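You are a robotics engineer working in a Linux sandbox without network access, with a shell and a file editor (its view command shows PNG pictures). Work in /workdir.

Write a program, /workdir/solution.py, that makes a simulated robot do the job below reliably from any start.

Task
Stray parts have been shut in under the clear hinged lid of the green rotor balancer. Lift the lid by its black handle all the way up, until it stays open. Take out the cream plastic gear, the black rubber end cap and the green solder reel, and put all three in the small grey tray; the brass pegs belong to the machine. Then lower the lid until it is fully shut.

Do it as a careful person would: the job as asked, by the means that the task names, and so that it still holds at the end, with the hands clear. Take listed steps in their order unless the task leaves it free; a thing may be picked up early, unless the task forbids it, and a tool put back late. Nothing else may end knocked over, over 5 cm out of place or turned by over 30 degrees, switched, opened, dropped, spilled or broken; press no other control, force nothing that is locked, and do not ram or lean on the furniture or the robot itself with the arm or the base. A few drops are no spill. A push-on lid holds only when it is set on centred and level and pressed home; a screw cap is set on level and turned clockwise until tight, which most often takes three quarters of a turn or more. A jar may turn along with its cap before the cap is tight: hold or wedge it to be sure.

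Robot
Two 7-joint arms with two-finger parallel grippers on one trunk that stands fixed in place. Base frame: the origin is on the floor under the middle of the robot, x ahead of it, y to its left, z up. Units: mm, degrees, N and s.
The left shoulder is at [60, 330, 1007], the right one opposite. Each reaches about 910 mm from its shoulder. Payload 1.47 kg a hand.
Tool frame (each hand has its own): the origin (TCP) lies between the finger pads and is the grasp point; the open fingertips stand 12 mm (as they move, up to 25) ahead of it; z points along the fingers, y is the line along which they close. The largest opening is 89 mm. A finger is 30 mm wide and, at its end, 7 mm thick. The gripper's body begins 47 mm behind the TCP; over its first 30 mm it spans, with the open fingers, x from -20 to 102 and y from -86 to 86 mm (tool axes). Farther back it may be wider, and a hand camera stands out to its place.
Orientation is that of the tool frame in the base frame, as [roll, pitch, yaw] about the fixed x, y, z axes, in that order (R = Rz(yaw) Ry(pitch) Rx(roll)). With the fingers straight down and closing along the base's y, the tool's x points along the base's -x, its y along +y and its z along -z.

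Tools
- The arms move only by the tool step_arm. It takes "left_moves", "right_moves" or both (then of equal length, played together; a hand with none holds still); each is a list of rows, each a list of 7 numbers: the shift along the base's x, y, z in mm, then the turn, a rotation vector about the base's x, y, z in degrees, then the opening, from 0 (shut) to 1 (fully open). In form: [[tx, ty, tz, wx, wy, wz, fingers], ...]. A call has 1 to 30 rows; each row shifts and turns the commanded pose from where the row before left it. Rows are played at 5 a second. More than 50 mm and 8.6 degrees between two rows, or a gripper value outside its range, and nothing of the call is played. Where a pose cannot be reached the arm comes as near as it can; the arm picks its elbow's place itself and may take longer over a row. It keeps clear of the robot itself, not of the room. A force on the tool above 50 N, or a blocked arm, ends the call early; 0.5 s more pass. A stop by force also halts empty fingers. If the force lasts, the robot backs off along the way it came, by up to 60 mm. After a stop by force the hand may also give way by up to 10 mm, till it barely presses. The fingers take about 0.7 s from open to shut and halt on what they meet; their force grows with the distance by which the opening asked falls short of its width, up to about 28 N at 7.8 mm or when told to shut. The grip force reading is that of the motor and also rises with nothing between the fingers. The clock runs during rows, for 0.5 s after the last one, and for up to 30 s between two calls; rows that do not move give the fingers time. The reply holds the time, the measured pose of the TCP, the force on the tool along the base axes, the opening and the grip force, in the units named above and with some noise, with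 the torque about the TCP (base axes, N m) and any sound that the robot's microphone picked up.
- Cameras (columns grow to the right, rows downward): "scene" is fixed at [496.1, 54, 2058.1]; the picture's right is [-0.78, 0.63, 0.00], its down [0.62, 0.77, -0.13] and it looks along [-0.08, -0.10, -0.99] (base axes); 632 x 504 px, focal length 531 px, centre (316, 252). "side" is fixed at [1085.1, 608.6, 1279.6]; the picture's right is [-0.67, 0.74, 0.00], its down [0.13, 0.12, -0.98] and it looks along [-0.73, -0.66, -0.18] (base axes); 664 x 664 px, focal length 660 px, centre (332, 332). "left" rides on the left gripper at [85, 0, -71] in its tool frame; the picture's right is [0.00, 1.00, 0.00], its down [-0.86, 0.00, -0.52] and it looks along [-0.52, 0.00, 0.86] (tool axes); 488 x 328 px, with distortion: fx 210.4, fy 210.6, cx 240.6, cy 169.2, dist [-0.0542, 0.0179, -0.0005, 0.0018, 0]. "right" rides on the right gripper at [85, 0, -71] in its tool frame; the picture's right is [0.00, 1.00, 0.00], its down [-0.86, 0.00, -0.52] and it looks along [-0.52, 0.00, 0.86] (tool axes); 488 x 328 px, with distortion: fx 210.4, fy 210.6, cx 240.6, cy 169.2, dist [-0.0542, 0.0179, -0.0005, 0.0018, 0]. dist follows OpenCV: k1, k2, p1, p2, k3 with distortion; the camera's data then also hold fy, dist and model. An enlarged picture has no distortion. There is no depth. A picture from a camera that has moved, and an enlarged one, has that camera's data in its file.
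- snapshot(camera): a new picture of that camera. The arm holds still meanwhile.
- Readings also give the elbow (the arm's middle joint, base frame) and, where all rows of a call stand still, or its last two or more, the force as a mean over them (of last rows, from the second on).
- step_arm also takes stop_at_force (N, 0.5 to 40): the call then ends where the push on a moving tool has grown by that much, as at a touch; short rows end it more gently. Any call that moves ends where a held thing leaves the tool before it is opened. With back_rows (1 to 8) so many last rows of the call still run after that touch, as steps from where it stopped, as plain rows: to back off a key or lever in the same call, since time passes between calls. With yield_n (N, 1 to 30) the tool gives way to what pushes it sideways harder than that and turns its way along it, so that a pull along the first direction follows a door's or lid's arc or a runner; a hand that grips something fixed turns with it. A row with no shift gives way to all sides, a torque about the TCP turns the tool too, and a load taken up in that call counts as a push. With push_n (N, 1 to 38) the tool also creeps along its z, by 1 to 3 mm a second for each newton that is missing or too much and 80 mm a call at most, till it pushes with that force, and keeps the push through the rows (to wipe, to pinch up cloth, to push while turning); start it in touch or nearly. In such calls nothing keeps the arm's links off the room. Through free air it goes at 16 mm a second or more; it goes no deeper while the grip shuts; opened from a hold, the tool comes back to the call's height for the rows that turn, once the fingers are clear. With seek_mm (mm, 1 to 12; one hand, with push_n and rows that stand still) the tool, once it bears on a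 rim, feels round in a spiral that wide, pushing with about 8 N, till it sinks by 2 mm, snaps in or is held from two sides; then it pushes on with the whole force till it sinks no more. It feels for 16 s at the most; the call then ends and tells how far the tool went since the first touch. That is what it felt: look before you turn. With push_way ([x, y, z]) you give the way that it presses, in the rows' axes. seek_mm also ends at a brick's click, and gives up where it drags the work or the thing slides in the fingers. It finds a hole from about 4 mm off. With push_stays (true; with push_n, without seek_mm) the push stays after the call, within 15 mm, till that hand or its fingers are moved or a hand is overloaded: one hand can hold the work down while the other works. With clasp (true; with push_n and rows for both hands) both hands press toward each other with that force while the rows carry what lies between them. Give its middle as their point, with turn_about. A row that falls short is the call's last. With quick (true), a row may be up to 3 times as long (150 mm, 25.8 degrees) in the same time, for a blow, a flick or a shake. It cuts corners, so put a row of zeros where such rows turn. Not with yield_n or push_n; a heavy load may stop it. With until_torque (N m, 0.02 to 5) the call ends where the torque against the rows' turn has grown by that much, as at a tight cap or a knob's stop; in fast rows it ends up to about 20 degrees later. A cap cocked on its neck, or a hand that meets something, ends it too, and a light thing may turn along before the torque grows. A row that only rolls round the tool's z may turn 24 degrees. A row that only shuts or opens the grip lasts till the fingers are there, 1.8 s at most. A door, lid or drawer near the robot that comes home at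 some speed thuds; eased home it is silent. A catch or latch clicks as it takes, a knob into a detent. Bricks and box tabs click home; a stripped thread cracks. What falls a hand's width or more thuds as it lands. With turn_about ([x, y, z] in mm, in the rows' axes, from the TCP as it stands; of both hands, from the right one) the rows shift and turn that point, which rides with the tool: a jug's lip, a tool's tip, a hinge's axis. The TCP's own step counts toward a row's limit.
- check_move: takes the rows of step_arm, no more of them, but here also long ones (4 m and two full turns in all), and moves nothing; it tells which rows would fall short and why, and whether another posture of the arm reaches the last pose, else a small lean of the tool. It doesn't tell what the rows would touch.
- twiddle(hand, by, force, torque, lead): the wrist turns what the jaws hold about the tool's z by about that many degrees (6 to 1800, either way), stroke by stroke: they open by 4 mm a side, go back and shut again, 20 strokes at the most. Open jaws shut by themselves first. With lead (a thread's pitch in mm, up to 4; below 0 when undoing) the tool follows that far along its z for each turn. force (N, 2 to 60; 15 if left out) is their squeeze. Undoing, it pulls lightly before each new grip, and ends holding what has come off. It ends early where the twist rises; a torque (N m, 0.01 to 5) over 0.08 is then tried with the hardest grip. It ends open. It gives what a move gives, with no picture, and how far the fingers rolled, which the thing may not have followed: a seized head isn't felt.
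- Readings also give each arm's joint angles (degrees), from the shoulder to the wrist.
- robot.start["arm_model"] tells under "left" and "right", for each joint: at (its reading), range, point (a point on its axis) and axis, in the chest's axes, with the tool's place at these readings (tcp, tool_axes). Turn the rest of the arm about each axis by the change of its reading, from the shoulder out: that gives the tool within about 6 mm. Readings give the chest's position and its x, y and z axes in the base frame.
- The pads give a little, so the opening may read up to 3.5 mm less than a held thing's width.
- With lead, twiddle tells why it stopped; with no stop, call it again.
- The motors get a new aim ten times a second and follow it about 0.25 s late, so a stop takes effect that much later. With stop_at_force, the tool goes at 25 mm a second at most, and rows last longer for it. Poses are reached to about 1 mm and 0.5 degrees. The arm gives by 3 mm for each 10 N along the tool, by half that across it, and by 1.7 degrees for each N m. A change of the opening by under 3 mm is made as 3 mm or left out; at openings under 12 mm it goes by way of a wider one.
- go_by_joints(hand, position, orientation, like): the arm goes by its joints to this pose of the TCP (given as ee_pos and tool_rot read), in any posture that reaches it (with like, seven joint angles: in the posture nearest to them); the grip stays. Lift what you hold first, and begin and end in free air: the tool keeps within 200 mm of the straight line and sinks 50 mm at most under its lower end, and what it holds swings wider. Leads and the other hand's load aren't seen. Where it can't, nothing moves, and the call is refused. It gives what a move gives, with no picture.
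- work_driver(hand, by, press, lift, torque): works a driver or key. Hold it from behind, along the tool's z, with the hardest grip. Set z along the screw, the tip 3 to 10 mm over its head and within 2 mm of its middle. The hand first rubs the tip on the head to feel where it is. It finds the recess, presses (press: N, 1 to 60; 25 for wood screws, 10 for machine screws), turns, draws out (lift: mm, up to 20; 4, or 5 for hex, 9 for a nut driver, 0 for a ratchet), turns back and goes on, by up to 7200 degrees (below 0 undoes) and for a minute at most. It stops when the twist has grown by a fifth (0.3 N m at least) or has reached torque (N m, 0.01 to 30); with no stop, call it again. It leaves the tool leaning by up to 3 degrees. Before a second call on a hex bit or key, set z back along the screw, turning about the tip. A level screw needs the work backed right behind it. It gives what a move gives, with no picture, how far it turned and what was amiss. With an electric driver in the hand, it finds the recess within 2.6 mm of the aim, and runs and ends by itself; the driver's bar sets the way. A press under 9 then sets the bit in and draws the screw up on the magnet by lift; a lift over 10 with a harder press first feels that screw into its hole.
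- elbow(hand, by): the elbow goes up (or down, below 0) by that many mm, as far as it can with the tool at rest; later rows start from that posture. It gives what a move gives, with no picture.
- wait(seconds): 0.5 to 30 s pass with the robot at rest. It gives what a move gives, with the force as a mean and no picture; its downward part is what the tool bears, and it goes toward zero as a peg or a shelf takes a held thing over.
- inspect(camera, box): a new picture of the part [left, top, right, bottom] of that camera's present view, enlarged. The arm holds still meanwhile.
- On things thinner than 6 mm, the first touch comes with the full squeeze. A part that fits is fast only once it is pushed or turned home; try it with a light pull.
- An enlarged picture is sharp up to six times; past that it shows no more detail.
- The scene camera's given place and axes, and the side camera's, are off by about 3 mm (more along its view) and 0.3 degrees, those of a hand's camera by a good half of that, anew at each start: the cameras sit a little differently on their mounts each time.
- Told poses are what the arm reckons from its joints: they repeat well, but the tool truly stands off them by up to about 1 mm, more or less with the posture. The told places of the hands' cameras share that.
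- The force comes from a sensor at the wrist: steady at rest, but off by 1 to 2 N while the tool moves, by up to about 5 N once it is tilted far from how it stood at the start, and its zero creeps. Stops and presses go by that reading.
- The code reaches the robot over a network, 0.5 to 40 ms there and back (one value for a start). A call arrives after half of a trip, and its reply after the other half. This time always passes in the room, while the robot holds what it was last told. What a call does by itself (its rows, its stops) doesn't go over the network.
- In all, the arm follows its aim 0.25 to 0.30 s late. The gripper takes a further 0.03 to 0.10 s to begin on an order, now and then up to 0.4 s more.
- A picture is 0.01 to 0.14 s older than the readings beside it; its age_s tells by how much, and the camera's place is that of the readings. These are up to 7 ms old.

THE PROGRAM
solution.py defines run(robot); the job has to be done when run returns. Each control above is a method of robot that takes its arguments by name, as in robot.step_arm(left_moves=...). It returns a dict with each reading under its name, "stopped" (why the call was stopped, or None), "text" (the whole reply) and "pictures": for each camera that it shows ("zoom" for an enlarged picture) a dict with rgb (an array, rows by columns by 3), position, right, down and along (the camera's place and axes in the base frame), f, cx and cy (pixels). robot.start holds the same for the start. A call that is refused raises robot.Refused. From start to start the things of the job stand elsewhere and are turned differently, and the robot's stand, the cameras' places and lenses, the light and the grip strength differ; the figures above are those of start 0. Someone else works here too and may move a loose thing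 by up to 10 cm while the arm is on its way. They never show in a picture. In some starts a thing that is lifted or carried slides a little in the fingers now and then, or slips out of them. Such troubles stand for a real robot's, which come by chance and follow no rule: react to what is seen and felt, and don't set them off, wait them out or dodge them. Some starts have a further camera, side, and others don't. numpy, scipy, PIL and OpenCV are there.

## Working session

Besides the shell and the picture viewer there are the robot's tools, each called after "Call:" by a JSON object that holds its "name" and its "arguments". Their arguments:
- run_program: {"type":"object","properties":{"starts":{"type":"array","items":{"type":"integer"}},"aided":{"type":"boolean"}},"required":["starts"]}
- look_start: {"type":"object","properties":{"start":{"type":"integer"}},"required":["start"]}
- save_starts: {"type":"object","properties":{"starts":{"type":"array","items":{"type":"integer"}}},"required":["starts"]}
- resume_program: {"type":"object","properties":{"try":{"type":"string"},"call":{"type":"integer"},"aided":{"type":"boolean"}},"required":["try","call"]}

Start 0 reads:
t: 0.0
left_ee_pos: [327.1, 330.5, 1229.6]
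left_tool_rot: [-179.9, 0.1, -179.9]
left_wrist_force: [0.0, 0.0, 0.0]
left_moment: [0.0, 0.0, 0.0]
left_finger_gap: 88.7
left_gripper_force: 0.1
left_joint angles: [87.1, -51.3, -32.6, 97.0, -31.0, 125.1, -133.8]
left_elbow: [78.1, 531.9, 1224.9]
right_ee_pos: [327.4, -330.3, 1229.8]
right_tool_rot: [179.9, 0.0, 179.9]
right_wrist_force: [0.0, 0.0, 0.0]
right_moment: [0.0, 0.0, 0.0]
right_finger_gap: 88.7
right_gripper_force: 0.1
right_joint angles: [60.4, -40.2, -28.6, 99.0, -20.0, 116.0, -151.1]
right_elbow: [6.0, -476.0, 1261.0]
chest position: [0.1, -0.1, 1007.0]
chest axes: [[1.0, 0.0, 0.0], [0.0, 1.0, 0.0], [0.0, 0.0, 1.0]]
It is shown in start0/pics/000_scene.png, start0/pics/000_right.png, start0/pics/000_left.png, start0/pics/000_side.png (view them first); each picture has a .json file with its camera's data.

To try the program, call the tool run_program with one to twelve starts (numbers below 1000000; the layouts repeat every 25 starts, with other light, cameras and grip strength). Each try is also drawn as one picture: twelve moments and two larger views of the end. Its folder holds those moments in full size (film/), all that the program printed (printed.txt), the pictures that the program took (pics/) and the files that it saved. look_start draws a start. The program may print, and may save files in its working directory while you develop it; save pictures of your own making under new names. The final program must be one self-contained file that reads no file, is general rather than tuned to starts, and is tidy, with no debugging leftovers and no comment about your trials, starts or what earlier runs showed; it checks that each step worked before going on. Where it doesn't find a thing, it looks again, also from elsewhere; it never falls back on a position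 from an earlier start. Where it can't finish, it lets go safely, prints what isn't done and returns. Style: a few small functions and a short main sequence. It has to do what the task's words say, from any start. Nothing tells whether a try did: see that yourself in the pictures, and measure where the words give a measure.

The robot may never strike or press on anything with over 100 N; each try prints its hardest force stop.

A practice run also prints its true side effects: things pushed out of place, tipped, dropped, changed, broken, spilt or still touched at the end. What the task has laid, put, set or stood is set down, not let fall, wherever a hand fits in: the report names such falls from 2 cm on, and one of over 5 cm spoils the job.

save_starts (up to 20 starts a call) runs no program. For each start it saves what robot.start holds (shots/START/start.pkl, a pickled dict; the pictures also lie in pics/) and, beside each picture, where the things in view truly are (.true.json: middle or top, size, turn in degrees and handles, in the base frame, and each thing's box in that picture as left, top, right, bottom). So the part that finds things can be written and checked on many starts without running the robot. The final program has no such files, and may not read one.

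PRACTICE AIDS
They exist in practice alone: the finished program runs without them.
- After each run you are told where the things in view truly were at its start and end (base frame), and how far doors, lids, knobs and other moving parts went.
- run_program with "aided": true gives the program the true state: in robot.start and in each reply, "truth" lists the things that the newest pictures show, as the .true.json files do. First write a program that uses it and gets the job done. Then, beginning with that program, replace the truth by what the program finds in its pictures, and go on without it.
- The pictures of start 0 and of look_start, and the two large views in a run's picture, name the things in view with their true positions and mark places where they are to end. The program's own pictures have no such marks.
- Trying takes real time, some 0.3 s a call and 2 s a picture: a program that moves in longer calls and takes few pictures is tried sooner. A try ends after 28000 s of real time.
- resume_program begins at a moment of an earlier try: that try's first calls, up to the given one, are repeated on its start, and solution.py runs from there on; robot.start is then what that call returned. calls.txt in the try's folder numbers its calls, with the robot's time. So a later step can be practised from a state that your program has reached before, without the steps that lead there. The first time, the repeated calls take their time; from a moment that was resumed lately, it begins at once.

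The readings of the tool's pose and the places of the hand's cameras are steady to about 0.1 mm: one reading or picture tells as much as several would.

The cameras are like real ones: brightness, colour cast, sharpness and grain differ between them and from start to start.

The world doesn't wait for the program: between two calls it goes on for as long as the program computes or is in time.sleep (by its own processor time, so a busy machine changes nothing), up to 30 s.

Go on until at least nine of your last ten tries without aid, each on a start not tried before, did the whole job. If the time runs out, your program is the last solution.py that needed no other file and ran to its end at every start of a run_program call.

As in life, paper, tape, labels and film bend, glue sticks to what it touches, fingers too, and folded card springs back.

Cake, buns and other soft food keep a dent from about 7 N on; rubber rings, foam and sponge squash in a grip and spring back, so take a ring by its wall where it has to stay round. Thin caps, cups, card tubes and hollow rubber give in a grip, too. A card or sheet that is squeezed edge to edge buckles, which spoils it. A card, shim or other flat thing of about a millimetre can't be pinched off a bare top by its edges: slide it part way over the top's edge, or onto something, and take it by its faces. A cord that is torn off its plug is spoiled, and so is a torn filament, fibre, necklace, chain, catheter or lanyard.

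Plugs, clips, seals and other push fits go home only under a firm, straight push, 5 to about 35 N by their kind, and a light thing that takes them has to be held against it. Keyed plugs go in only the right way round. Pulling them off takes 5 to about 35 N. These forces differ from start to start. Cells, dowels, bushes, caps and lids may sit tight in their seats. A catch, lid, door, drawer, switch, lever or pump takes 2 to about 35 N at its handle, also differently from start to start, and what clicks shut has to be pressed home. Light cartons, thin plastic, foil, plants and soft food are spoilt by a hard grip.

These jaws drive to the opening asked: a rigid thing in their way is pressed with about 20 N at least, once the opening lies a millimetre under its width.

```bash
cd /workdir; ls -laR . | head -50; cat start0/pics/*.json | head -150; nproc; free -g; python3 -V; pip list 2>/dev/null
```

```text
.:
total 16
drwxr-xr-x  4 agent agent 4096 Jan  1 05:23 .
drwxr-xr-x 22 root  root  4096 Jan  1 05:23 ..
drwxr-xr-x  2 agent agent 4096 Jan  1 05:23 pics
drwxr-xr-x  3 agent agent 4096 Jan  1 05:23 start0

./pics:
total 8
drwxr-xr-x 2 agent agent 4096 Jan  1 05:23 .
drwxr-xr-x 4 agent agent 4096 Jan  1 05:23 ..

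./start0:
total 12
drwxr-xr-x 3 agent agent 4096 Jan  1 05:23 .
drwxr-xr-x 4 agent agent 4096 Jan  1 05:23 ..
drwxr-xr-x 2 agent agent 4096 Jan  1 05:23 pics

./start0/pics:
total 1528
drwxr-xr-x 2 agent agent   4096 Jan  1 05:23 .
drwxr-xr-x 3 agent agent   4096 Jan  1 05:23 ..
-rw-r--r-- 1 agent agent    274 Jan  1  1970 000_left.json
-rw-r--r-- 1 agent agent 189706 Jan  1  1970 000_left.png
-rw-r--r-- 1 agent agent    273 Jan  1  1970 000_right.json
-rw-r--r-- 1 agent agent 224873 Jan  1  1970 000_right.png
-rw-r--r-- 1 agent agent    195 Jan  1  1970 000_scene.json
-rw-r--r-- 1 agent agent 466695 Jan  1  1970 000_scene.png
-rw-r--r-- 1 agent agent    196 Jan  1  1970 000_side.json
-rw-r--r-- 1 agent agent 653078 Jan  1  1970 000_side.png
{"position": [243.0, 330.9, 1300.3], "right": [-0.0001, 1.0, -0.0014], "down": [0.8563, 0.0007, 0.5166], "along": [0.5166, -0.0011, -0.8563], "f": 210.4, "cx": 240.6, "cy": 169.2, "fy": 210.6, "dist": [-0.0542, 0.0179, -0.0005, 0.0018, 0], "model": "radial", "age_s": 0.023}{"position": [242.3, -331.2, 1301.2], "right": [0.0036, 1.0, 0.0018], "down": [0.8569, -0.004, 0.5155], "along": [0.5155, -0.0002, -0.8569], "f": 210.4, "cx": 240.6, "cy": 169.2, "fy": 210.6, "dist": [-0.0542, 0.0179, -0.0005, 0.0018, 0], "model": "radial", "age_s": 0.017}{"position": [496.1, 54.0, 2058.1], "right": [-0.7778, 0.6285, 0.0], "down": [0.6232, 0.7712, -0.1296], "along": [-0.0814, -0.1008, -0.9916], "f": 531.0, "cx": 316.0, "cy": 252.0, "age_s": 0.119}{"position": [1085.1, 608.6, 1279.6], "right": [-0.6689, 0.7434, 0.0], "down": [0.1302, 0.1172, -0.9845], "along": [-0.7319, -0.6585, -0.1752], "f": 659.5, "cx": 332.0, "cy": 332.0, "age_s": 0.09}2
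               total        used        free      shared  buff/cache   available
Mem:               3           0           3           0           0           3
Swap:              0           0           0
Python 3.13.15
```

View /workdir/start0/pics/000_scene.png

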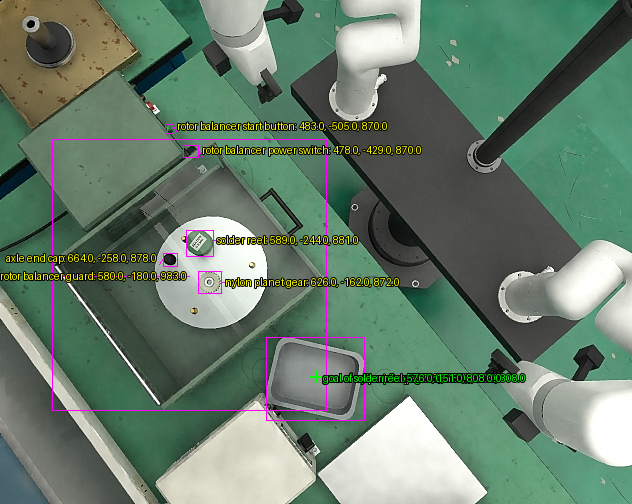

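View /workdir/start0/pics/000_right.png

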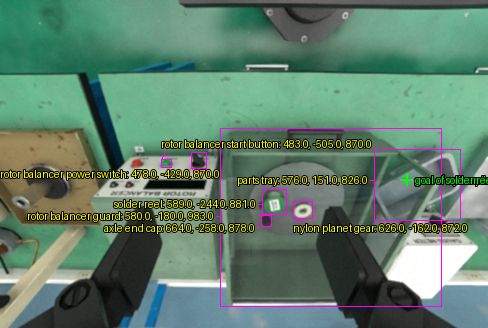

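View /workdir/start0/pics/000_left.png

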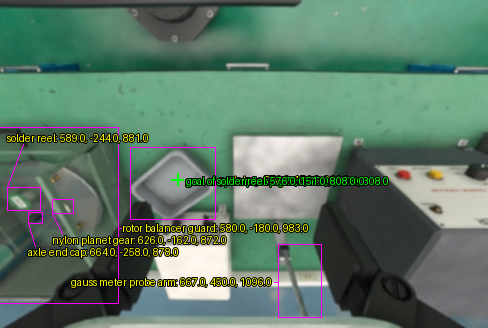

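View /workdir/start0/pics/000_side.png

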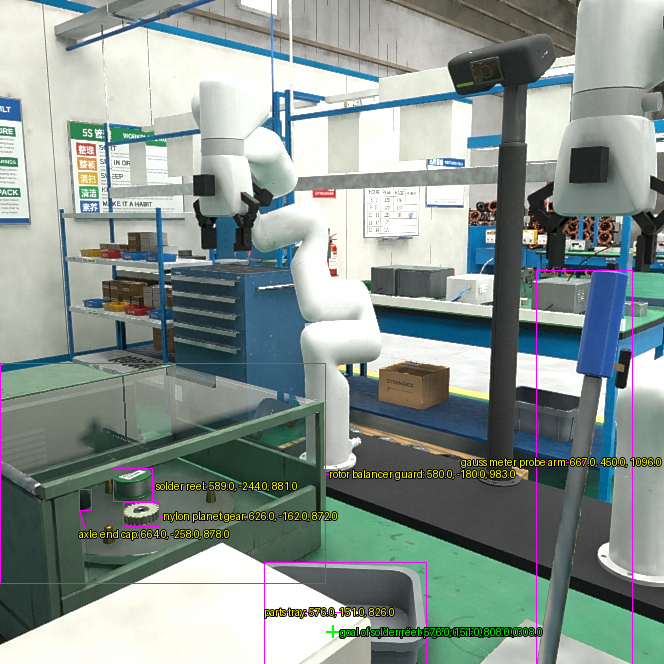

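Call:
{"name": "save_starts", "arguments": {"starts": [0,1,2,3,4,5,6,7,8,9,10,11,12,13,14]}}

```text
shots/0: start.pkl, pics/000_scene.true.json, pics/000_right.true.json, pics/000_left.true.json, pics/000_side.true.json
shots/1: start.pkl, pics/000_scene.true.json, pics/000_right.true.json, pics/000_left.true.json, pics/000_side.true.json
shots/2: start.pkl, pics/000_scene.true.json, pics/000_right.true.json, pics/000_left.true.json, pics/000_side.true.json
shots/3: start.pkl, pics/000_scene.true.json, pics/000_right.true.json, pics/000_left.true.json, pics/000_side.true.json
shots/4: start.pkl, pics/000_scene.true.json, pics/000_right.true.json, pics/000_left.true.json, pics/000_side.true.json
shots/5: start.pkl, pics/000_scene.true.json, pics/000_right.true.json, pics/000_left.true.json, pics/000_side.true.json
shots/6: start.pkl, pics/000_scene.true.json, pics/000_right.true.json, pics/000_left.true.json, pics/000_side.true.json
shots/7: start.pkl, pics/000_scene.true.json, pics/000_right.true.json, pics/000_left.true.json, pics/000_side.true.json
shots/8: start.pkl, pics/000_scene.true.json, pics/000_right.true.json, pics/000_left.true.json, pics/000_side.true.json
shots/9: start.pkl, pics/000_scene.true.json, pics/000_right.true.json, pics/000_left.true.json, pics/000_side.true.json
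shots/10: start.pkl, pics/000_scene.true.json, pics/000_right.true.json, pics/000_left.true.json, pics/000_side.true.json
shots/11: start.pkl, pics/000_scene.true.json, pics/000_right.true.json, pics/000_left.true.json, pics/000_side.true.json
shots/12: start.pkl, pics/000_scene.true.json, pics/000_right.true.json, pics/000_left.true.json, pics/000_side.true.json
shots/13: start.pkl, pics/000_scene.true.json, pics/000_right.true.json, pics/000_left.true.json, pics/000_side.true.json
shots/14: start.pkl, pics/000_scene.true.json, pics/000_right.true.json, pics/000_left.true.json, pics/000_side.true.json
```

```bash
cd /workdir; ls -R shots/0; cat shots/0/pics/000_scene.true.json; echo; python3 -c "
import pickle
s=pickle.load(open('shots/0/start.pkl','rb'))
for k,v in s.items():
    if k=='pictures':
        for c,p in v.items(): print(c,{a:(b.shape if a=='rgb' else b) for a,b in p.items()})
    else: print(k,repr(v))
"; python3 -c "import numpy,scipy,cv2,PIL;print(numpy.__version__,scipy.__version__,cv2.__version__,PIL.__version__)"; python3 -c "import matplotlib; print(matplotlib.__version__)"
```

```text
shots/0:
pics
start.pkl

shots/0/pics:
000_left.json
000_left.png
000_left.true.json
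000_right.json
000_right.png
000_right.true.json
000_scene.json
000_scene.png
000_scene.true.json
000_side.json
000_side.png
000_side.true.json
{"time_s": 0.0, "things": [{"name": "rotor balancer guard", "centre": [580.0, -180.0, 983.0], "handles": [[392.0, -180.0, 905.0]], "moves": "turns", "axis": [0.0, 1.0, 0.0], "pivot": [826.0, -180.0, 1016.0], "now": -0.0, "shut_open": [0.0, 95.0], "box": [52, 139, 326, 410]}, {"name": "nylon planet gear", "centre": [626.0, -162.0, 872.0], "size": [48.0, 48.0, 12.0], "yaw": 164.0, "tilt": 0, "foot_top_z": [866.0, 878.0], "box": [198, 271, 221, 293]}, {"name": "parts tray", "centre": [576.0, 151.0, 826.0], "size": [190.0, 140.0, 50.0], "yaw": -52.0, "tilt": 1, "foot_top_z": [800.0, 852.0], "box": [266, 337, 364, 420]}, {"name": "axle end cap", "centre": [664.0, -258.0, 878.0], "size": [26.0, 26.0, 24.0], "yaw": 106.0, "tilt": 0, "foot_top_z": [866.0, 890.0], "box": [163, 253, 177, 266]}, {"name": "solder reel", "centre": [589.0, -244.0, 881.0], "size": [56.0, 53.0, 30.0], "yaw": -166.0, "tilt": 0, "foot_top_z": [866.0, 896.0], "box": [186, 230, 213, 256]}, {"name": "gauss meter probe arm", "centre": [667.0, 450.0, 1096.0], "handles": [[639.0, 450.0, 1206.0]], "moves": "turns", "axis": [0.0, 1.0, 0.0], "pivot": [710.0, 450.0, 940.0], "now": 75.0, "shut_open": [0.0, 75.0]}, {"name": "rotor balancer power switch", "centre": [478.0, -429.0, 870.0], "handles": [[472.0, -429.0, 870.0]], "moves": "turns", "axis": [1.0, 0.0, 0.0], "pivot": [490.0, -429.0, 870.0], "now": -0.0, "shut_open": [0.0, 90.0], "box": [183, 145, 198, 157]}, {"name": "rotor balancer start button", "centre": [483.0, -505.0, 870.0], "handles": [[478.0, -505.0, 870.0]], "moves": "slides", "axis": [1.0, 0.0, 0.0], "now": -0.0, "shut_open": [0.0, 4.0], "box": [165, 124, 173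, 133]}]}
stopped None
text 't: 0.0\nleft_ee_pos: [327.1, 330.5, 1229.6]\nleft_tool_rot: [-179.9, 0.1, -179.9]\nleft_wrist_force: [0.0, 0.0, 0.0]\nleft_moment: [0.0, 0.0, 0.0]\nleft_finger_gap: 88.7\nleft_gripper_force: 0.1\nleft_joint angles: [87.1, -51.3, -32.6, 97.0, -31.0, 125.1, -133.8]\nleft_elbow: [78.1, 531.9, 1224.9]\nright_ee_pos: [327.4, -330.3, 1229.8]\nright_tool_rot: [179.9, 0.0, 179.9]\nright_wrist_force: [0.0, 0.0, 0.0]\nright_moment: [0.0, 0.0, 0.0]\nright_finger_gap: 88.7\nright_gripper_force: 0.1\nright_joint angles: [60.4, -40.2, -28.6, 99.0, -20.0, 116.0, -151.1]\nright_elbow: [6.0, -476.0, 1261.0]\nchest position: [0.1, -0.1, 1007.0]\nchest axes: [[1.0, 0.0, 0.0], [0.0, 1.0, 0.0], [0.0, 0.0, 1.0]]'
t 0.0
left_ee_pos [327.1, 330.5, 1229.6]
left_tool_rot [-179.9, 0.1, -179.9]
left_wrist_force [0.0, 0.0, 0.0]
left_moment [0.0, 0.0, 0.0]
left_finger_gap 88.7
left_gripper_force 0.1
left_joint angles [87.1, -51.3, -32.6, 97.0, -31.0, 125.1, -133.8]
left_elbow [78.1, 531.9, 1224.9]
right_ee_pos [327.4, -330.3, 1229.8]
right_tool_rot [179.9, 0.0, 179.9]
right_wrist_force [0.0, 0.0, 0.0]
right_moment [0.0, 0.0, 0.0]
right_finger_gap 88.7
right_gripper_force 0.1
right_joint angles [60.4, -40.2, -28.6, 99.0, -20.0, 116.0, -151.1]
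right_elbow [6.0, -476.0, 1261.0]
chest position [0.1, -0.1, 1007.0]
chest axes [[1.0, 0.0, 0.0], [0.0, 1.0, 0.0], [0.0, 0.0, 1.0]]
scene {'position': array([ 496.1,   54. , 2058.1]), 'right': array([-0.7778,  0.6285,  0.    ]), 'down': array([ 0.6232,  0.7712, -0.1296]), 'along': array([-0.0814, -0.1008, -0.9916]), 'f': 531.0, 'cx': 316.0, 'cy': 252.0, 'age_s': 0.119, 'rgb': (504, 632, 3)}
right {'position': array([ 242.3, -331.2, 1301.2]), 'right': array([0.0036, 1.    , 0.0018]), 'down': array([ 0.8569, -0.004 ,  0.5155]), 'along': array([ 5.155e-01, -2.000e-04, -8.569e-01]), 'f': 210.4, 'cx': 240.6, 'cy': 169.2, 'fy': 210.6, 'dist': array([-0.0542,  0.0179, -0.0005,  0.0018,  0.    ]), 'model': 'radial', 'age_s': 0.017, 'rgb': (328, 488, 3)}
left {'position': array([ 243. ,  330.9, 1300.3]), 'right': array([-1.0e-04,  1.0e+00, -1.4e-03]), 'down': array([8.563e-01, 7.000e-04, 5.166e-01]), 'along': array([ 0.5166, -0.0011, -0.8563]), 'f': 210.4, 'cx': 240.6, 'cy': 169.2, 'fy': 210.6, 'dist': array([-0.0542,  0.0179, -0.0005,  0.0018,  0.    ]), 'model': 'radial', 'age_s': 0.023, 'rgb': (328, 488, 3)}
side {'position': array([1085.1,  608.6, 1279.6]), 'right': array([-0.6689,  0.7434,  0.    ]), 'down': array([ 0.1302,  0.1172, -0.9845]), 'along': array([-0.7319, -0.6585, -0.1752]), 'f': 659.5, 'cx': 332.0, 'cy': 332.0, 'age_s': 0.09, 'rgb': (664, 664, 3)}
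arm_model {'left': {'at': [87.06, -51.3, -32.65, 97.01, -30.98, 125.08, -133.78], 'range': [[-175.0, 175.0], [-116.0, 118.0], [-175.0, 175.0], [-3.0, 181.0], [-175.0, 175.0], [-95.0, 178.0], [-175.0, 175.0]], 'point': [[60.0, 330.0, 0.0], [60.0, 330.0, 0.0], [48.3, 558.4, 183.2], [78.0, 532.2, 217.7], [274.2, 385.5, 469.3], [274.2, 385.5, 469.3], [327.0, 330.6, 372.4]], 'axis': [[0.0, 0.0, -1.0], [0.9987, 0.0513, 0.0], [0.04, -0.7794, -0.6253], [0.8236, 0.38, -0.421], [-0.5664, 0.5895, -0.5759], [0.7212, 0.6927, -0.0002], [-0.0009, 0.0012, 1.0]], 'slides': [False, False, False, False, False, False, False], 'tcp': [327.1, 330.4, 222.6], 'tool_axes': [[-1.0, -0.0011, -0.0009], [-0.0011, 1.0, -0.0012], [0.0009, -0.0012, -1.0]]}, 'right': {'at': [60.44, -40.18, -28.61, 99.02, -20.0, 116.04, -151.14], 'range': [[-175.0, 175.0], [-116.0, 118.0], [-175.0, 175.0], [-3.0, 181.0], [-175.0, 175.0], [-95.0, 178.0], [-175.0, 175.0]], 'point': [[60.0, -330.0, 0.0], [60.0, -330.0, 0.0], [-33.3, -494.4, 223.9], [6.0, -476.2, 253.6], [260.6, -367.3, 469.5], [260.6, -367.3, 469.5], [327.2, -330.6, 372.6]], 'axis': [[0.0, 0.0, 1.0], [-0.8698, 0.4934, 0.0], [-0.3183, -0.5611, 0.7641], [-0.5831, 0.7514, 0.3089], [0.7881, 0.4309, 0.4396], [-0.4805, 0.877, 0.0018], [-0.0004, 0.0019, -1.0]], 'slides': [False, False, False, False, False, False, False], 'tcp': [327.2, -330.3, 222.8], 'tool_axes': [[-1.0, 0.0025, 0.0004], [0.0025, 1.0, 0.0019], [-0.0004, 0.0019, -1.0]]}}
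2.3.5 1.16.1 4.12.0 12.3.0Traceback (most recent call last):
  File "<string>", line 1, in <module>
    import matplotlib; print(matplotlib.__version__)
    ^^^^^^^^^^^^^^^^^
ModuleNotFoundError: No module named 'matplotlib'
```

```bash
cd /workdir; mkdir -p dev; cat > dev/summ.py <<'E'
import json,glob,pickle,sys,os
import numpy as np
for s in sorted(map(int,os.listdir('shots'))):
    st=pickle.load(open(f'shots/{s}/start.pkl','rb'))
    th={}
    for f in glob.glob(f'shots/{s}/pics/*.true.json'):
        for t in json.load(open(f))['things']: th[t['name']]=t
    print('==',s,list(st['pictures']),st['left_ee_pos'],st['right_ee_pos'],st['chest position'],st['pictures']['scene']['position'],st['pictures']['scene']['f'],st['pictures']['scene']['rgb'].shape,st['pictures']['left']['f'],st['pictures']['left']['rgb'].shape)
    for n,t in sorted(th.items()):
        if 'pivot' in t and 'guard' in n: print('  ',n,t['centre'],t['handles'],t['axis'],t['pivot'],t['now'],t['shut_open'])
        elif 'size' in t: print('  ',n,t['centre'],t['size'],t['yaw'],t['tilt'],t['foot_top_z'])
E
python3 dev/summ.py
cat > dev/mont.py <<'E'
import sys
from PIL import Image, ImageDraw
def mont(files,cols,out,scale=1,labels=None):
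    ims=[Image.open(f).convert('RGB') if isinstance(f,str) else Image.fromarray(f) for f in files]
    w=int(max(i.width for i in ims)*scale);h=int(max(i.height for i in ims)*scale)
    rows=(len(ims)+cols-1)//cols
    M=Image.new('RGB',(w*cols,h*rows))
    for k,i in enumerate(ims):
        i=i.resize((int(i.width*scale),int(i.height*scale)),Image.LANCZOS)
        ImageDraw.Draw(i).text((3,3),str(labels[k]) if labels else str(k),fill=(255,0,0))
        M.paste(i,((k%cols)*w,(k//cols)*h))
    M.save(out)
if __name__=='__main__':
    mont(sys.argv[4:],int(sys.argv[2]),sys.argv[1],float(sys.argv[3]),sys.argv[4:])
E
python3 dev/mont.py dev/m1.png 3 1 shots/{0,1,2,3,4,5}/pics/000_scene.png;  python3 dev/mont.py dev/m2.png 3 1 shots/{6,7,8,9,10,11,12,13,14}/pics/000_scene.png
```

```text
== 0 ['scene', 'right', 'left', 'side'] [327.1, 330.5, 1229.6] [327.4, -330.3, 1229.8] [0.1, -0.1, 1007.0] [ 496.1   54.  2058.1] 531.0 (504, 632, 3) 210.4 (328, 488, 3)
   axle end cap [664.0, -258.0, 878.0] [26.0, 26.0, 24.0] 106.0 0 [866.0, 890.0]
   nylon planet gear [626.0, -162.0, 872.0] [48.0, 48.0, 12.0] 164.0 0 [866.0, 878.0]
   parts tray [576.0, 151.0, 826.0] [190.0, 140.0, 50.0] -52.0 1 [800.0, 852.0]
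   rotor balancer guard [580.0, -180.0, 983.0] [[392.0, -180.0, 905.0]] [0.0, 1.0, 0.0] [826.0, -180.0, 1016.0] -0.0 [0.0, 95.0]
   solder reel [589.0, -244.0, 881.0] [56.0, 53.0, 30.0] -166.0 0 [866.0, 896.0]
== 1 ['scene', 'right', 'left', 'side'] [327.1, 330.5, 1229.6] [327.0, -330.0, 1229.3] [0.0, 0.1, 1007.1] [ 367.7   90.2 2049.7] 591.5 (504, 632, 3) 210.4 (328, 488, 3)
   axle end cap [574.0, -97.0, 878.0] [26.0, 26.0, 24.0] -116.0 0 [866.0, 890.0]
   nylon planet gear [513.0, -15.0, 872.0] [48.0, 48.0, 12.0] 47.0 0 [866.0, 878.0]
   parts tray [590.0, 258.0, 826.0] [190.0, 140.0, 50.0] -171.0 1 [800.0, 852.0]
   rotor balancer guard [580.0, -30.0, 983.0] [[392.0, -30.0, 905.0]] [0.0, 1.0, 0.0] [826.0, -30.0, 1016.0] -0.0 [0.0, 95.0]
   solder reel [688.0, -59.0, 881.0] [56.0, 53.0, 30.0] -34.0 0 [866.0, 896.0]
== 2 ['scene', 'right', 'left', 'side'] [327.5, 330.8, 1229.0] [326.9, -329.8, 1229.4] [-0.0, 0.2, 1006.9] [ 350.1    4.1 2055.5] 521.1 (504, 632, 3) 210.4 (328, 488, 3)
   axle end cap [673.0, -106.0, 878.0] [26.0, 26.0, 24.0] 63.0 0 [866.0, 890.0]
   nylon planet gear [581.0, -122.0, 872.0] [48.0, 48.0, 12.0] 10.0 0 [866.0, 878.0]
   parts tray [514.0, 236.0, 825.0] [190.0, 140.0, 50.0] 134.0 0 [800.0, 850.0]
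   rotor balancer guard [630.0, -130.0, 983.0] [[442.0, -130.0, 905.0]] [0.0, 1.0, 0.0] [876.0, -130.0, 1016.0] -0.0 [0.0, 95.0]
   solder reel [671.0, -191.0, 881.0] [56.0, 53.0, 30.0] -90.0 0 [866.0, 896.0]
== 3 ['scene', 'right', 'left', 'side'] [326.9, 330.0, 1229.4] [327.1, -330.1, 1229.1] [-0.0, 0.1, 1007.0] [ 374.9  182.3 2039.4] 539.6 (504, 632, 3) 210.4 (328, 488, 3)
   axle end cap [608.0, -108.0, 878.0] [26.0, 26.0, 24.0] -94.0 0 [866.0, 890.0]
   nylon planet gear [564.0, -36.0, 872.0] [48.0, 48.0, 12.0] -3.0 0 [866.0, 878.0]
   parts tray [516.0, 232.0, 825.0] [190.0, 140.0, 50.0] 126.0 0 [800.0, 850.0]
   rotor balancer guard [580.0, -80.0, 983.0] [[392.0, -80.0, 905.0]] [0.0, 1.0, 0.0] [826.0, -80.0, 1016.0] -0.0 [0.0, 95.0]
   solder reel [675.0, -107.0, 881.0] [56.0, 53.0, 30.0] 107.0 0 [866.0, 896.0]
== 4 ['scene', 'right', 'left', 'side'] [326.9, 330.4, 1229.6] [327.0, -330.1, 1229.2] [-0.0, -0.0, 1006.9] [ 606.4    6.5 2023.7] 519.8 (504, 632, 3) 210.4 (328, 488, 3)
   axle end cap [700.0, -28.0, 878.0] [26.0, 26.0, 24.0] 79.0 0 [866.0, 890.0]
   nylon planet gear [630.0, -47.0, 872.0] [48.0, 48.0, 12.0] 53.0 0 [866.0, 878.0]
   parts tray [467.0, 170.0, 825.0] [190.0, 140.0, 50.0] 91.0 0 [800.0, 850.0]
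   rotor balancer guard [630.0, -130.0, 983.0] [[442.0, -130.0, 905.0]] [0.0, 1.0, 0.0] [876.0, -130.0, 1016.0] -0.0 [0.0, 95.0]
   solder reel [741.0, -160.0, 881.0] [56.0, 53.0, 30.0] 174.0 0 [866.0, 896.0]
== 5 ['scene', 'right', 'left', 'side'] [327.0, 330.4, 1230.0] [327.1, -330.1, 1229.3] [0.1, 0.0, 1006.9] [ 679.6  122.8 2026.9] 566.0 (504, 632, 3) 210.4 (328, 488, 3)
   axle end cap [665.0, -68.0, 878.0] [26.0, 26.0, 24.0] -151.0 0 [866.0, 890.0]
   nylon planet gear [575.0, -29.0, 872.0] [48.0, 48.0, 12.0] -42.0 0 [866.0, 878.0]
   parts tray [526.0, 277.0, 825.0] [190.0, 140.0, 50.0] -175.0 0 [800.0, 850.0]
   rotor balancer guard [630.0, -30.0, 983.0] [[442.0, -30.0, 905.0]] [0.0, 1.0, 0.0] [876.0, -30.0, 1016.0] -0.0 [0.0, 95.0]
   solder reel [703.0, 14.0, 881.0] [56.0, 53.0, 30.0] -8.0 0 [866.0, 896.0]
== 6 ['scene', 'right', 'left', 'side'] [327.2, 330.2, 1229.4] [326.9, -329.6, 1229.2] [0.1, -0.1, 1007.0] [  92.8   38.7 2052.9] 537.6 (504, 632, 3) 210.4 (328, 488, 3)
   axle end cap [589.0, -173.0, 878.0] [26.0, 26.0, 24.0] 129.0 0 [866.0, 890.0]
   nylon planet gear [525.0, -71.0, 872.0] [48.0, 48.0, 12.0] 139.0 0 [866.0, 878.0]
   parts tray [391.0, 322.0, 825.0] [190.0, 140.0, 50.0] 58.0 0 [800.0, 850.0]
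   rotor balancer guard [580.0, -80.0, 983.0] [[392.0, -80.0, 905.0]] [0.0, 1.0, 0.0] [826.0, -80.0, 1016.0] -0.0 [0.0, 95.0]
   solder reel [659.0, -88.0, 881.0] [56.0, 53.0, 30.0] 21.0 0 [866.0, 896.0]
== 7 ['scene', 'right', 'left', 'side'] [327.0, 330.3, 1229.5] [327.2, -330.0, 1229.5] [0.1, 0.1, 1006.9] [ 327.1  -23.5 2037.6] 547.4 (504, 632, 3) 210.4 (328, 488, 3)
   axle end cap [619.0, -102.0, 878.0] [26.0, 26.0, 24.0] 123.0 0 [866.0, 890.0]
   nylon planet gear [697.0, -165.0, 872.0] [48.0, 48.0, 12.0] -10.0 0 [866.0, 878.0]
   parts tray [565.0, 103.0, 825.0] [190.0, 140.0, 50.0] 89.0 0 [800.0, 850.0]
   rotor balancer guard [580.0, -180.0, 983.0] [[392.0, -180.0, 905.0]] [0.0, 1.0, 0.0] [826.0, -180.0, 1016.0] -0.0 [0.0, 95.0]
   solder reel [603.0, -200.0, 881.0] [56.0, 53.0, 30.0] 143.0 0 [866.0, 896.0]
== 8 ['scene', 'right', 'left', 'side'] [326.9, 330.5, 1229.5] [326.9, -329.7, 1229.4] [-0.0, 0.1, 1006.9] [ 372.2 -252.5 2001.9] 605.6 (504, 632, 3) 210.4 (328, 488, 3)
   axle end cap [738.0, -219.0, 878.0] [26.0, 26.0, 24.0] 110.0 0 [866.0, 890.0]
   nylon planet gear [692.0, -41.0, 872.0] [48.0, 48.0, 12.0] 13.0 0 [866.0, 878.0]
   parts tray [535.0, 223.0, 825.0] [190.0, 140.0, 50.0] 163.0 0 [800.0, 850.0]
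   rotor balancer guard [680.0, -130.0, 983.0] [[492.0, -130.0, 905.0]] [0.0, 1.0, 0.0] [926.0, -130.0, 1016.0] -0.0 [0.0, 95.0]
   solder reel [744.0, -139.0, 881.0] [56.0, 53.0, 30.0] -69.0 0 [866.0, 896.0]
== 9 ['scene', 'right', 'left', 'side'] [326.9, 330.5, 1229.7] [327.2, -330.1, 1229.4] [0.0, 0.0, 1007.0] [ 647.7 -192.7 2033.3] 477.2 (504, 632, 3) 210.4 (328, 488, 3)
   axle end cap [737.0, -277.0, 878.0] [26.0, 26.0, 24.0] 29.0 0 [866.0, 890.0]
   nylon planet gear [668.0, -258.0, 872.0] [48.0, 48.0, 12.0] -165.0 0 [866.0, 878.0]
   parts tray [517.0, 183.0, 825.0] [190.0, 140.0, 50.0] -44.0 0 [800.0, 850.0]
   rotor balancer guard [680.0, -180.0, 983.0] [[492.0, -180.0, 905.0]] [0.0, 1.0, 0.0] [926.0, -180.0, 1016.0] -0.0 [0.0, 95.0]
   solder reel [682.0, -105.0, 881.0] [56.0, 53.0, 30.0] -27.0 0 [866.0, 896.0]
== 10 ['scene', 'right', 'left', 'side'] [327.3, 330.3, 1229.5] [327.0, -330.1, 1229.4] [-0.0, -0.2, 1007.1] [ 742.6   92.  2004.6] 523.5 (504, 632, 3) 210.4 (328, 488, 3)
   axle end cap [772.0, -142.0, 878.0] [26.0, 26.0, 24.0] -56.0 0 [866.0, 890.0]
   nylon planet gear [608.0, -169.0, 872.0] [48.0, 48.0, 12.0] -170.0 0 [866.0, 878.0]
   parts tray [512.0, 193.0, 825.0] [190.0, 140.0, 50.0] -174.0 0 [800.0, 850.0]
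   rotor balancer guard [680.0, -180.0, 983.0] [[492.0, -180.0, 905.0]] [0.0, 1.0, 0.0] [926.0, -180.0, 1016.0] -0.0 [0.0, 95.0]
   solder reel [719.0, -231.0, 881.0] [56.0, 53.0, 30.0] -8.0 0 [866.0, 896.0]
== 11 ['scene', 'right', 'left', 'side'] [327.0, 329.9, 1230.2] [327.0, -330.3, 1229.4] [-0.1, 0.0, 1007.2] [ 297.1   17.8 2039.2] 489.1 (504, 632, 3) 210.4 (328, 488, 3)
   axle end cap [611.0, -152.0, 878.0] [26.0, 26.0, 24.0] 146.0 0 [866.0, 890.0]
   nylon planet gear [703.0, -99.0, 872.0] [48.0, 48.0, 12.0] -112.0 0 [866.0, 878.0]
   parts tray [540.0, 231.0, 825.0] [190.0, 140.0, 50.0] 23.0 0 [800.0, 850.0]
   rotor balancer guard [580.0, -80.0, 983.0] [[392.0, -80.0, 905.0]] [0.0, 1.0, 0.0] [826.0, -80.0, 1016.0] -0.0 [0.0, 95.0]
   solder reel [531.0, -72.0, 881.0] [56.0, 53.0, 30.0] 11.0 0 [866.0, 896.0]
== 12 ['scene', 'right', 'left', 'side'] [327.3, 330.4, 1229.4] [327.0, -329.8, 1229.6] [0.1, -0.2, 1007.1] [ 580.3  -41.3 2086. ] 530.3 (504, 632, 3) 210.4 (328, 488, 3)
   axle end cap [659.0, -42.0, 878.0] [26.0, 26.0, 24.0] -17.0 0 [866.0, 890.0]
   nylon planet gear [591.0, -23.0, 872.0] [48.0, 48.0, 12.0] 140.0 0 [866.0, 878.0]
   parts tray [397.0, 316.0, 825.0] [190.0, 140.0, 50.0] 166.0 0 [800.0, 850.0]
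   rotor balancer guard [580.0, -80.0, 983.0] [[392.0, -80.0, 905.0]] [0.0, 1.0, 0.0] [826.0, -80.0, 1016.0] -0.0 [0.0, 95.0]
   solder reel [690.0, -116.0, 881.0] [56.0, 53.0, 30.0] -117.0 0 [866.0, 896.0]
== 13 ['scene', 'right', 'left', 'side'] [327.0, 330.3, 1229.5] [326.6, -329.7, 1229.7] [-0.1, -0.0, 1006.9] [ 520.2 -138.1 2049.5] 541.4 (504, 632, 3) 210.4 (328, 488, 3)
   axle end cap [585.0, -132.0, 878.0] [26.0, 26.0, 24.0] 26.0 0 [866.0, 890.0]
   nylon planet gear [725.0, -136.0, 872.0] [48.0, 48.0, 12.0] -25.0 0 [866.0, 878.0]
   parts tray [497.0, 220.0, 825.0] [190.0, 140.0, 50.0] 50.0 0 [800.0, 850.0]
   rotor balancer guard [630.0, -130.0, 983.0] [[442.0, -130.0, 905.0]] [0.0, 1.0, 0.0] [876.0, -130.0, 1016.0] -0.0 [0.0, 95.0]
   solder reel [676.0, -53.0, 881.0] [56.0, 53.0, 30.0] -85.0 0 [866.0, 896.0]
== 14 ['scene', 'right', 'left', 'side'] [327.1, 330.1, 1229.6] [327.5, -329.8, 1228.7] [-0.0, 0.0, 1006.8] [ 599.    66.  2037.7] 605.3 (504, 632, 3) 210.4 (328, 488, 3)
   axle end cap [586.0, -81.0, 878.0] [26.0, 26.0, 24.0] -4.0 0 [866.0, 890.0]
   nylon planet gear [564.0, -168.0, 872.0] [48.0, 48.0, 12.0] -36.0 0 [866.0, 878.0]
   parts tray [549.0, 145.0, 825.0] [190.0, 140.0, 50.0] 171.0 0 [800.0, 850.0]
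   rotor balancer guard [580.0, -180.0, 983.0] [[392.0, -180.0, 905.0]] [0.0, 1.0, 0.0] [826.0, -180.0, 1016.0] -0.0 [0.0, 95.0]
   solder reel [655.0, -236.0, 881.0] [56.0, 53.0, 30.0] 95.0 0 [866.0, 896.0]
```

View /workdir/dev/m1.png

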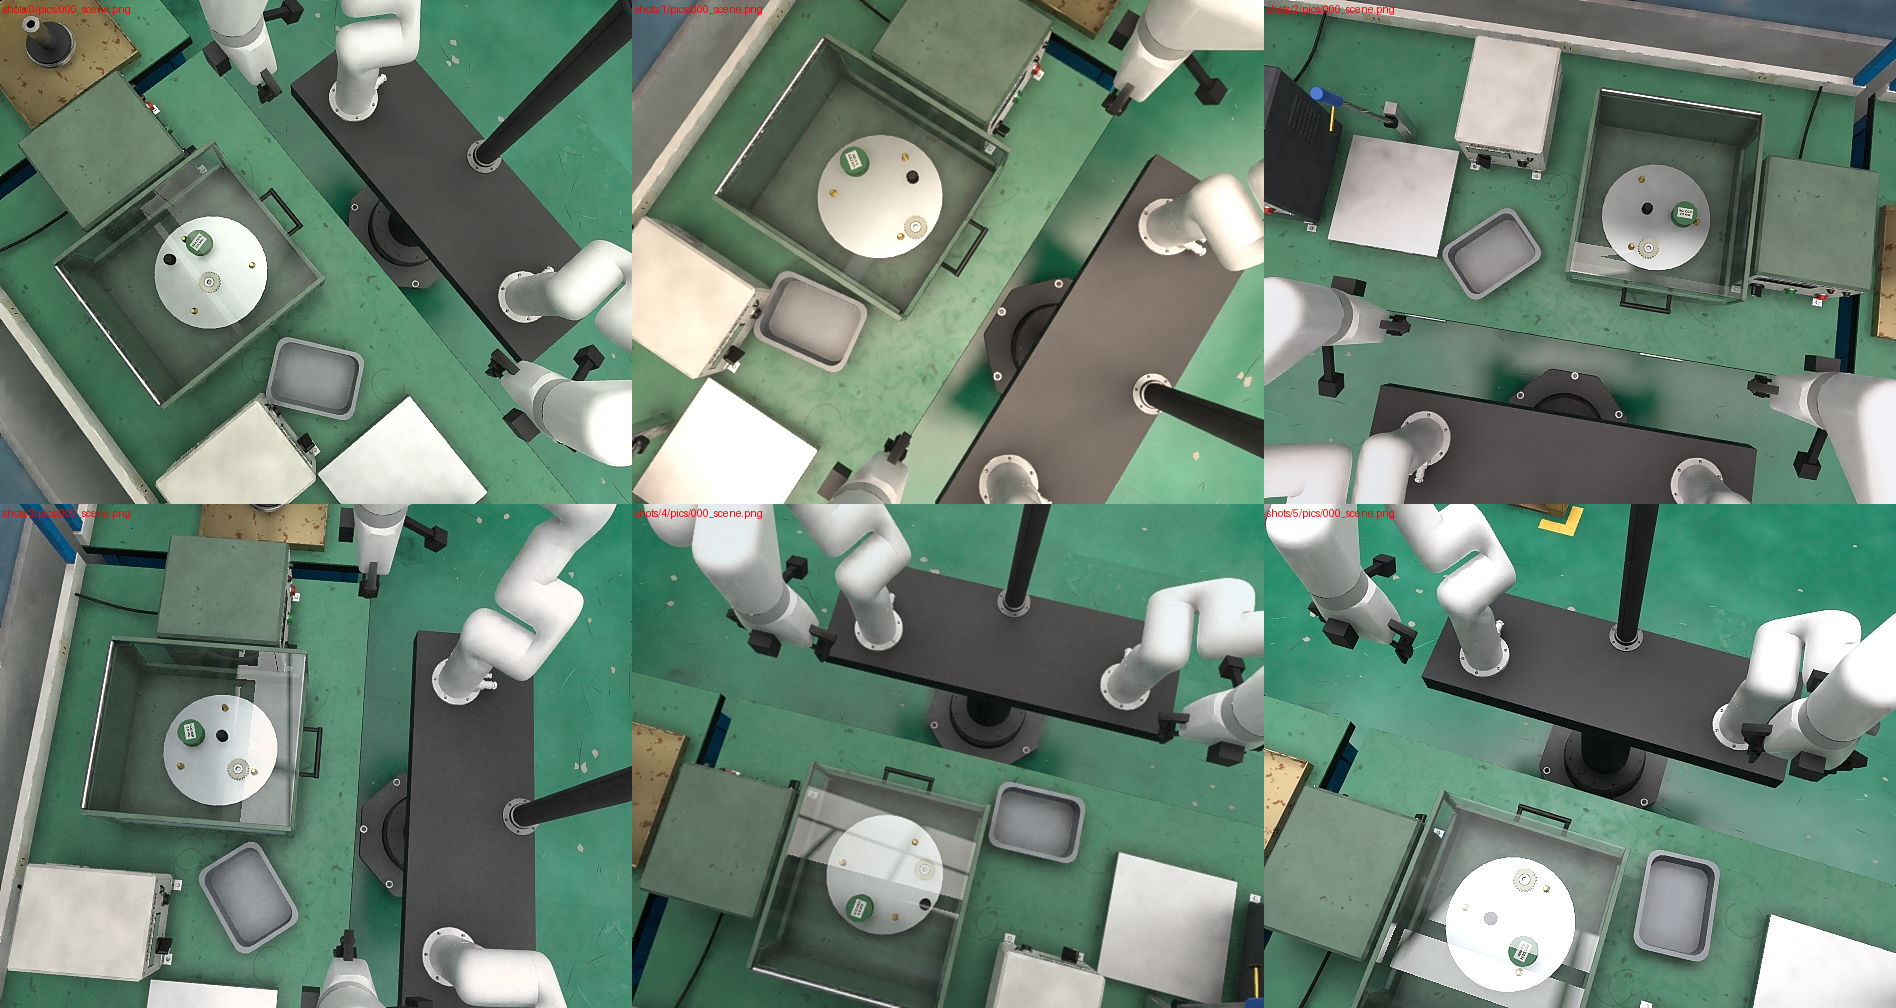

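View /workdir/dev/m2.png

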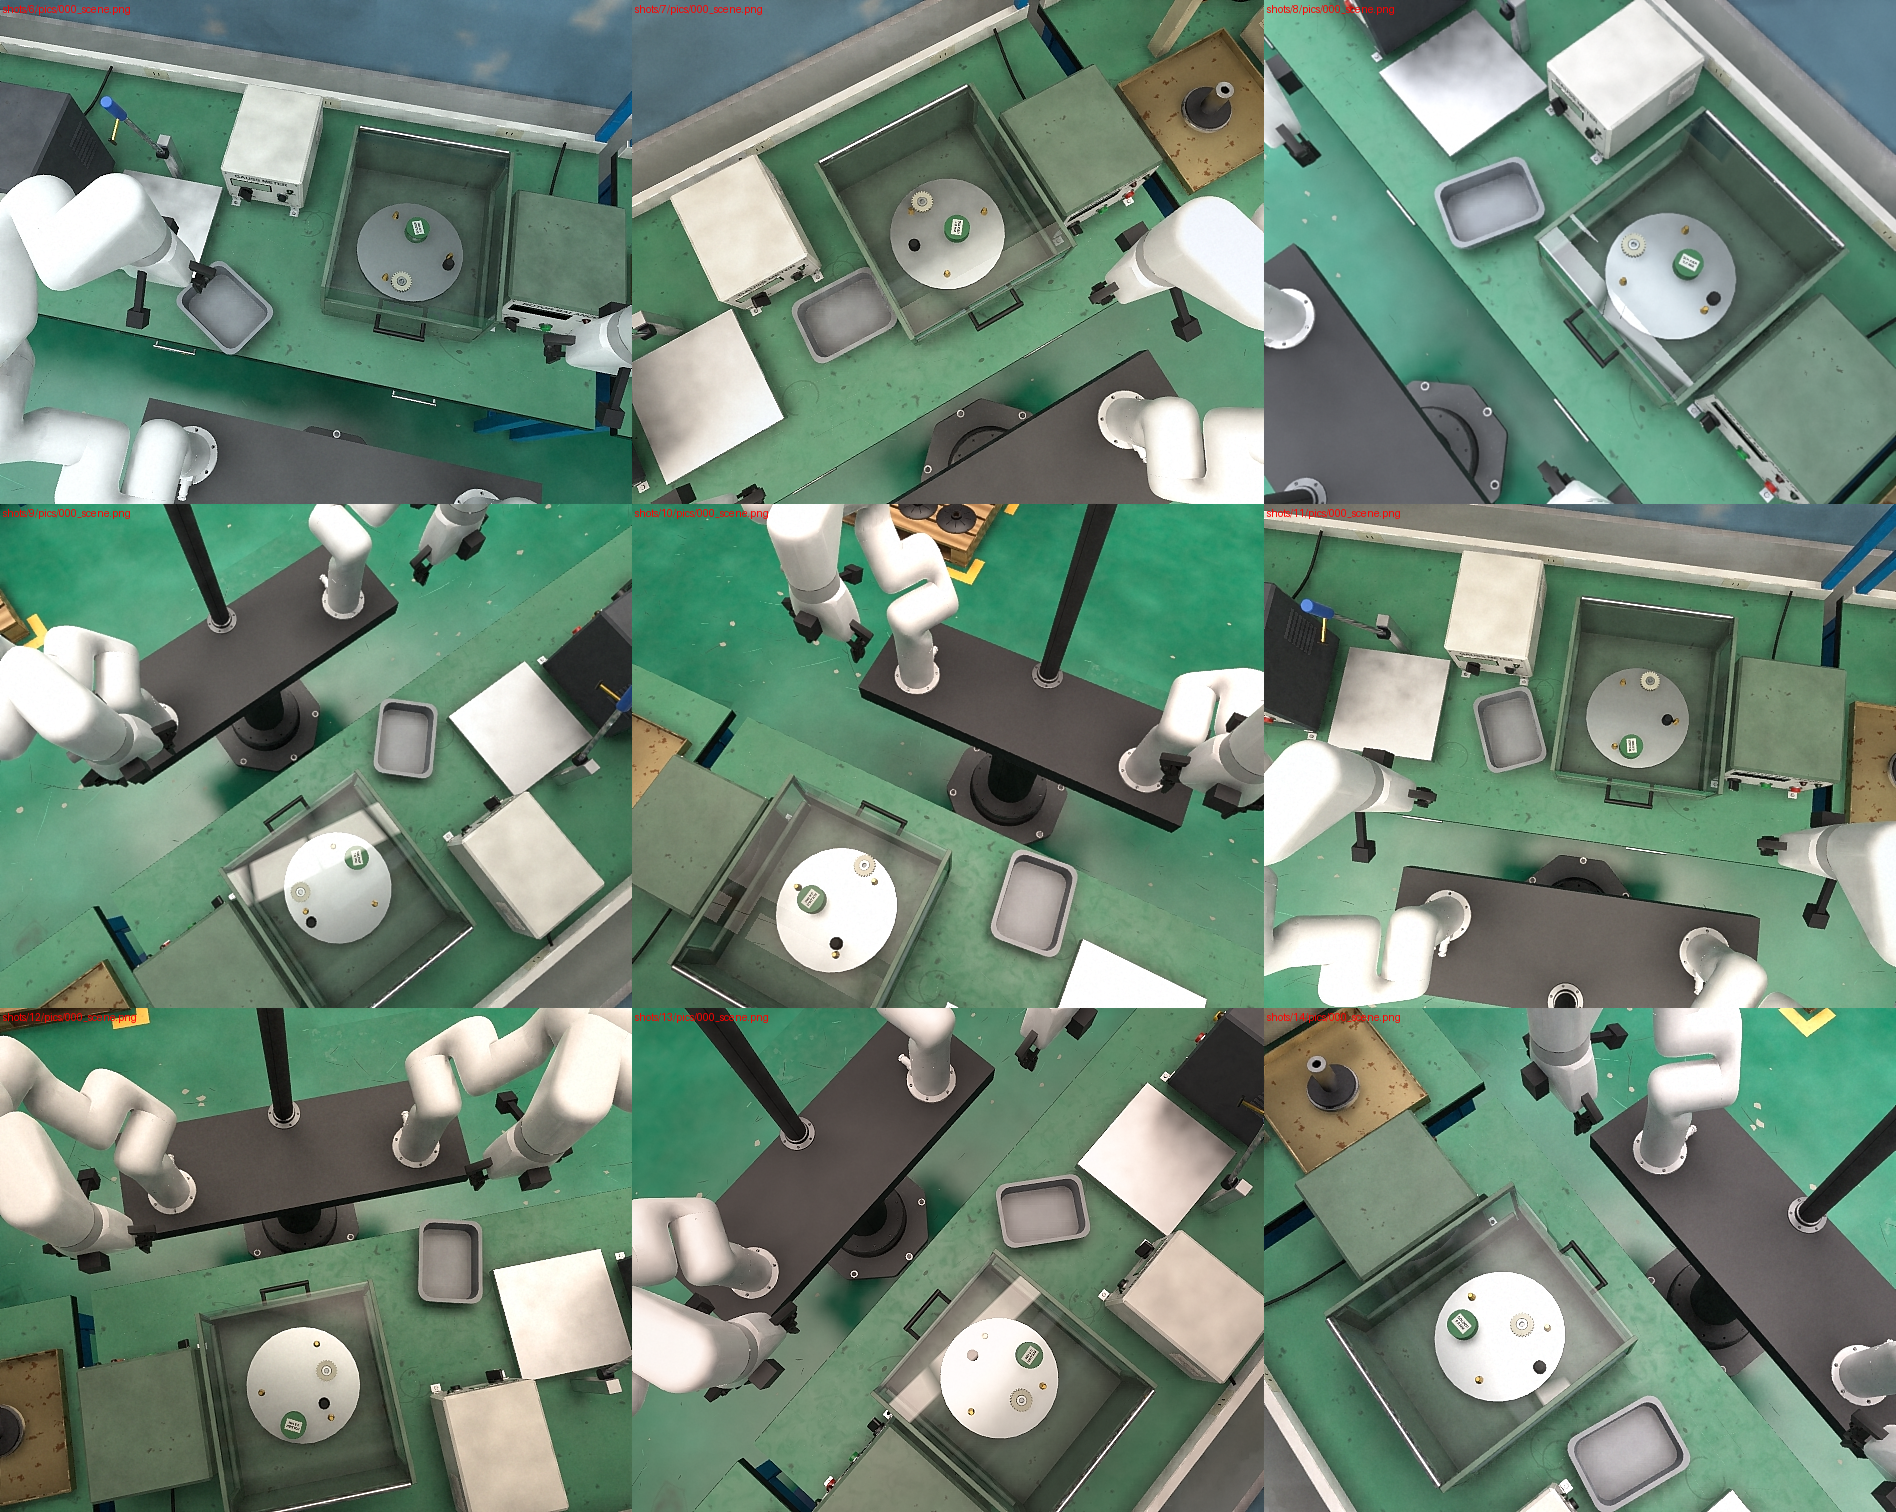

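```bash
cd /workdir; python3 dev/mont.py dev/m1.png 3 0.9 shots/{1,2,3,4,5,6}/pics/000_side.png;  python3 dev/mont.py dev/m2.png 3 1.2 shots/{0,1,2,8,9,10}/pics/000_right.png
```

```text
(no output)
```

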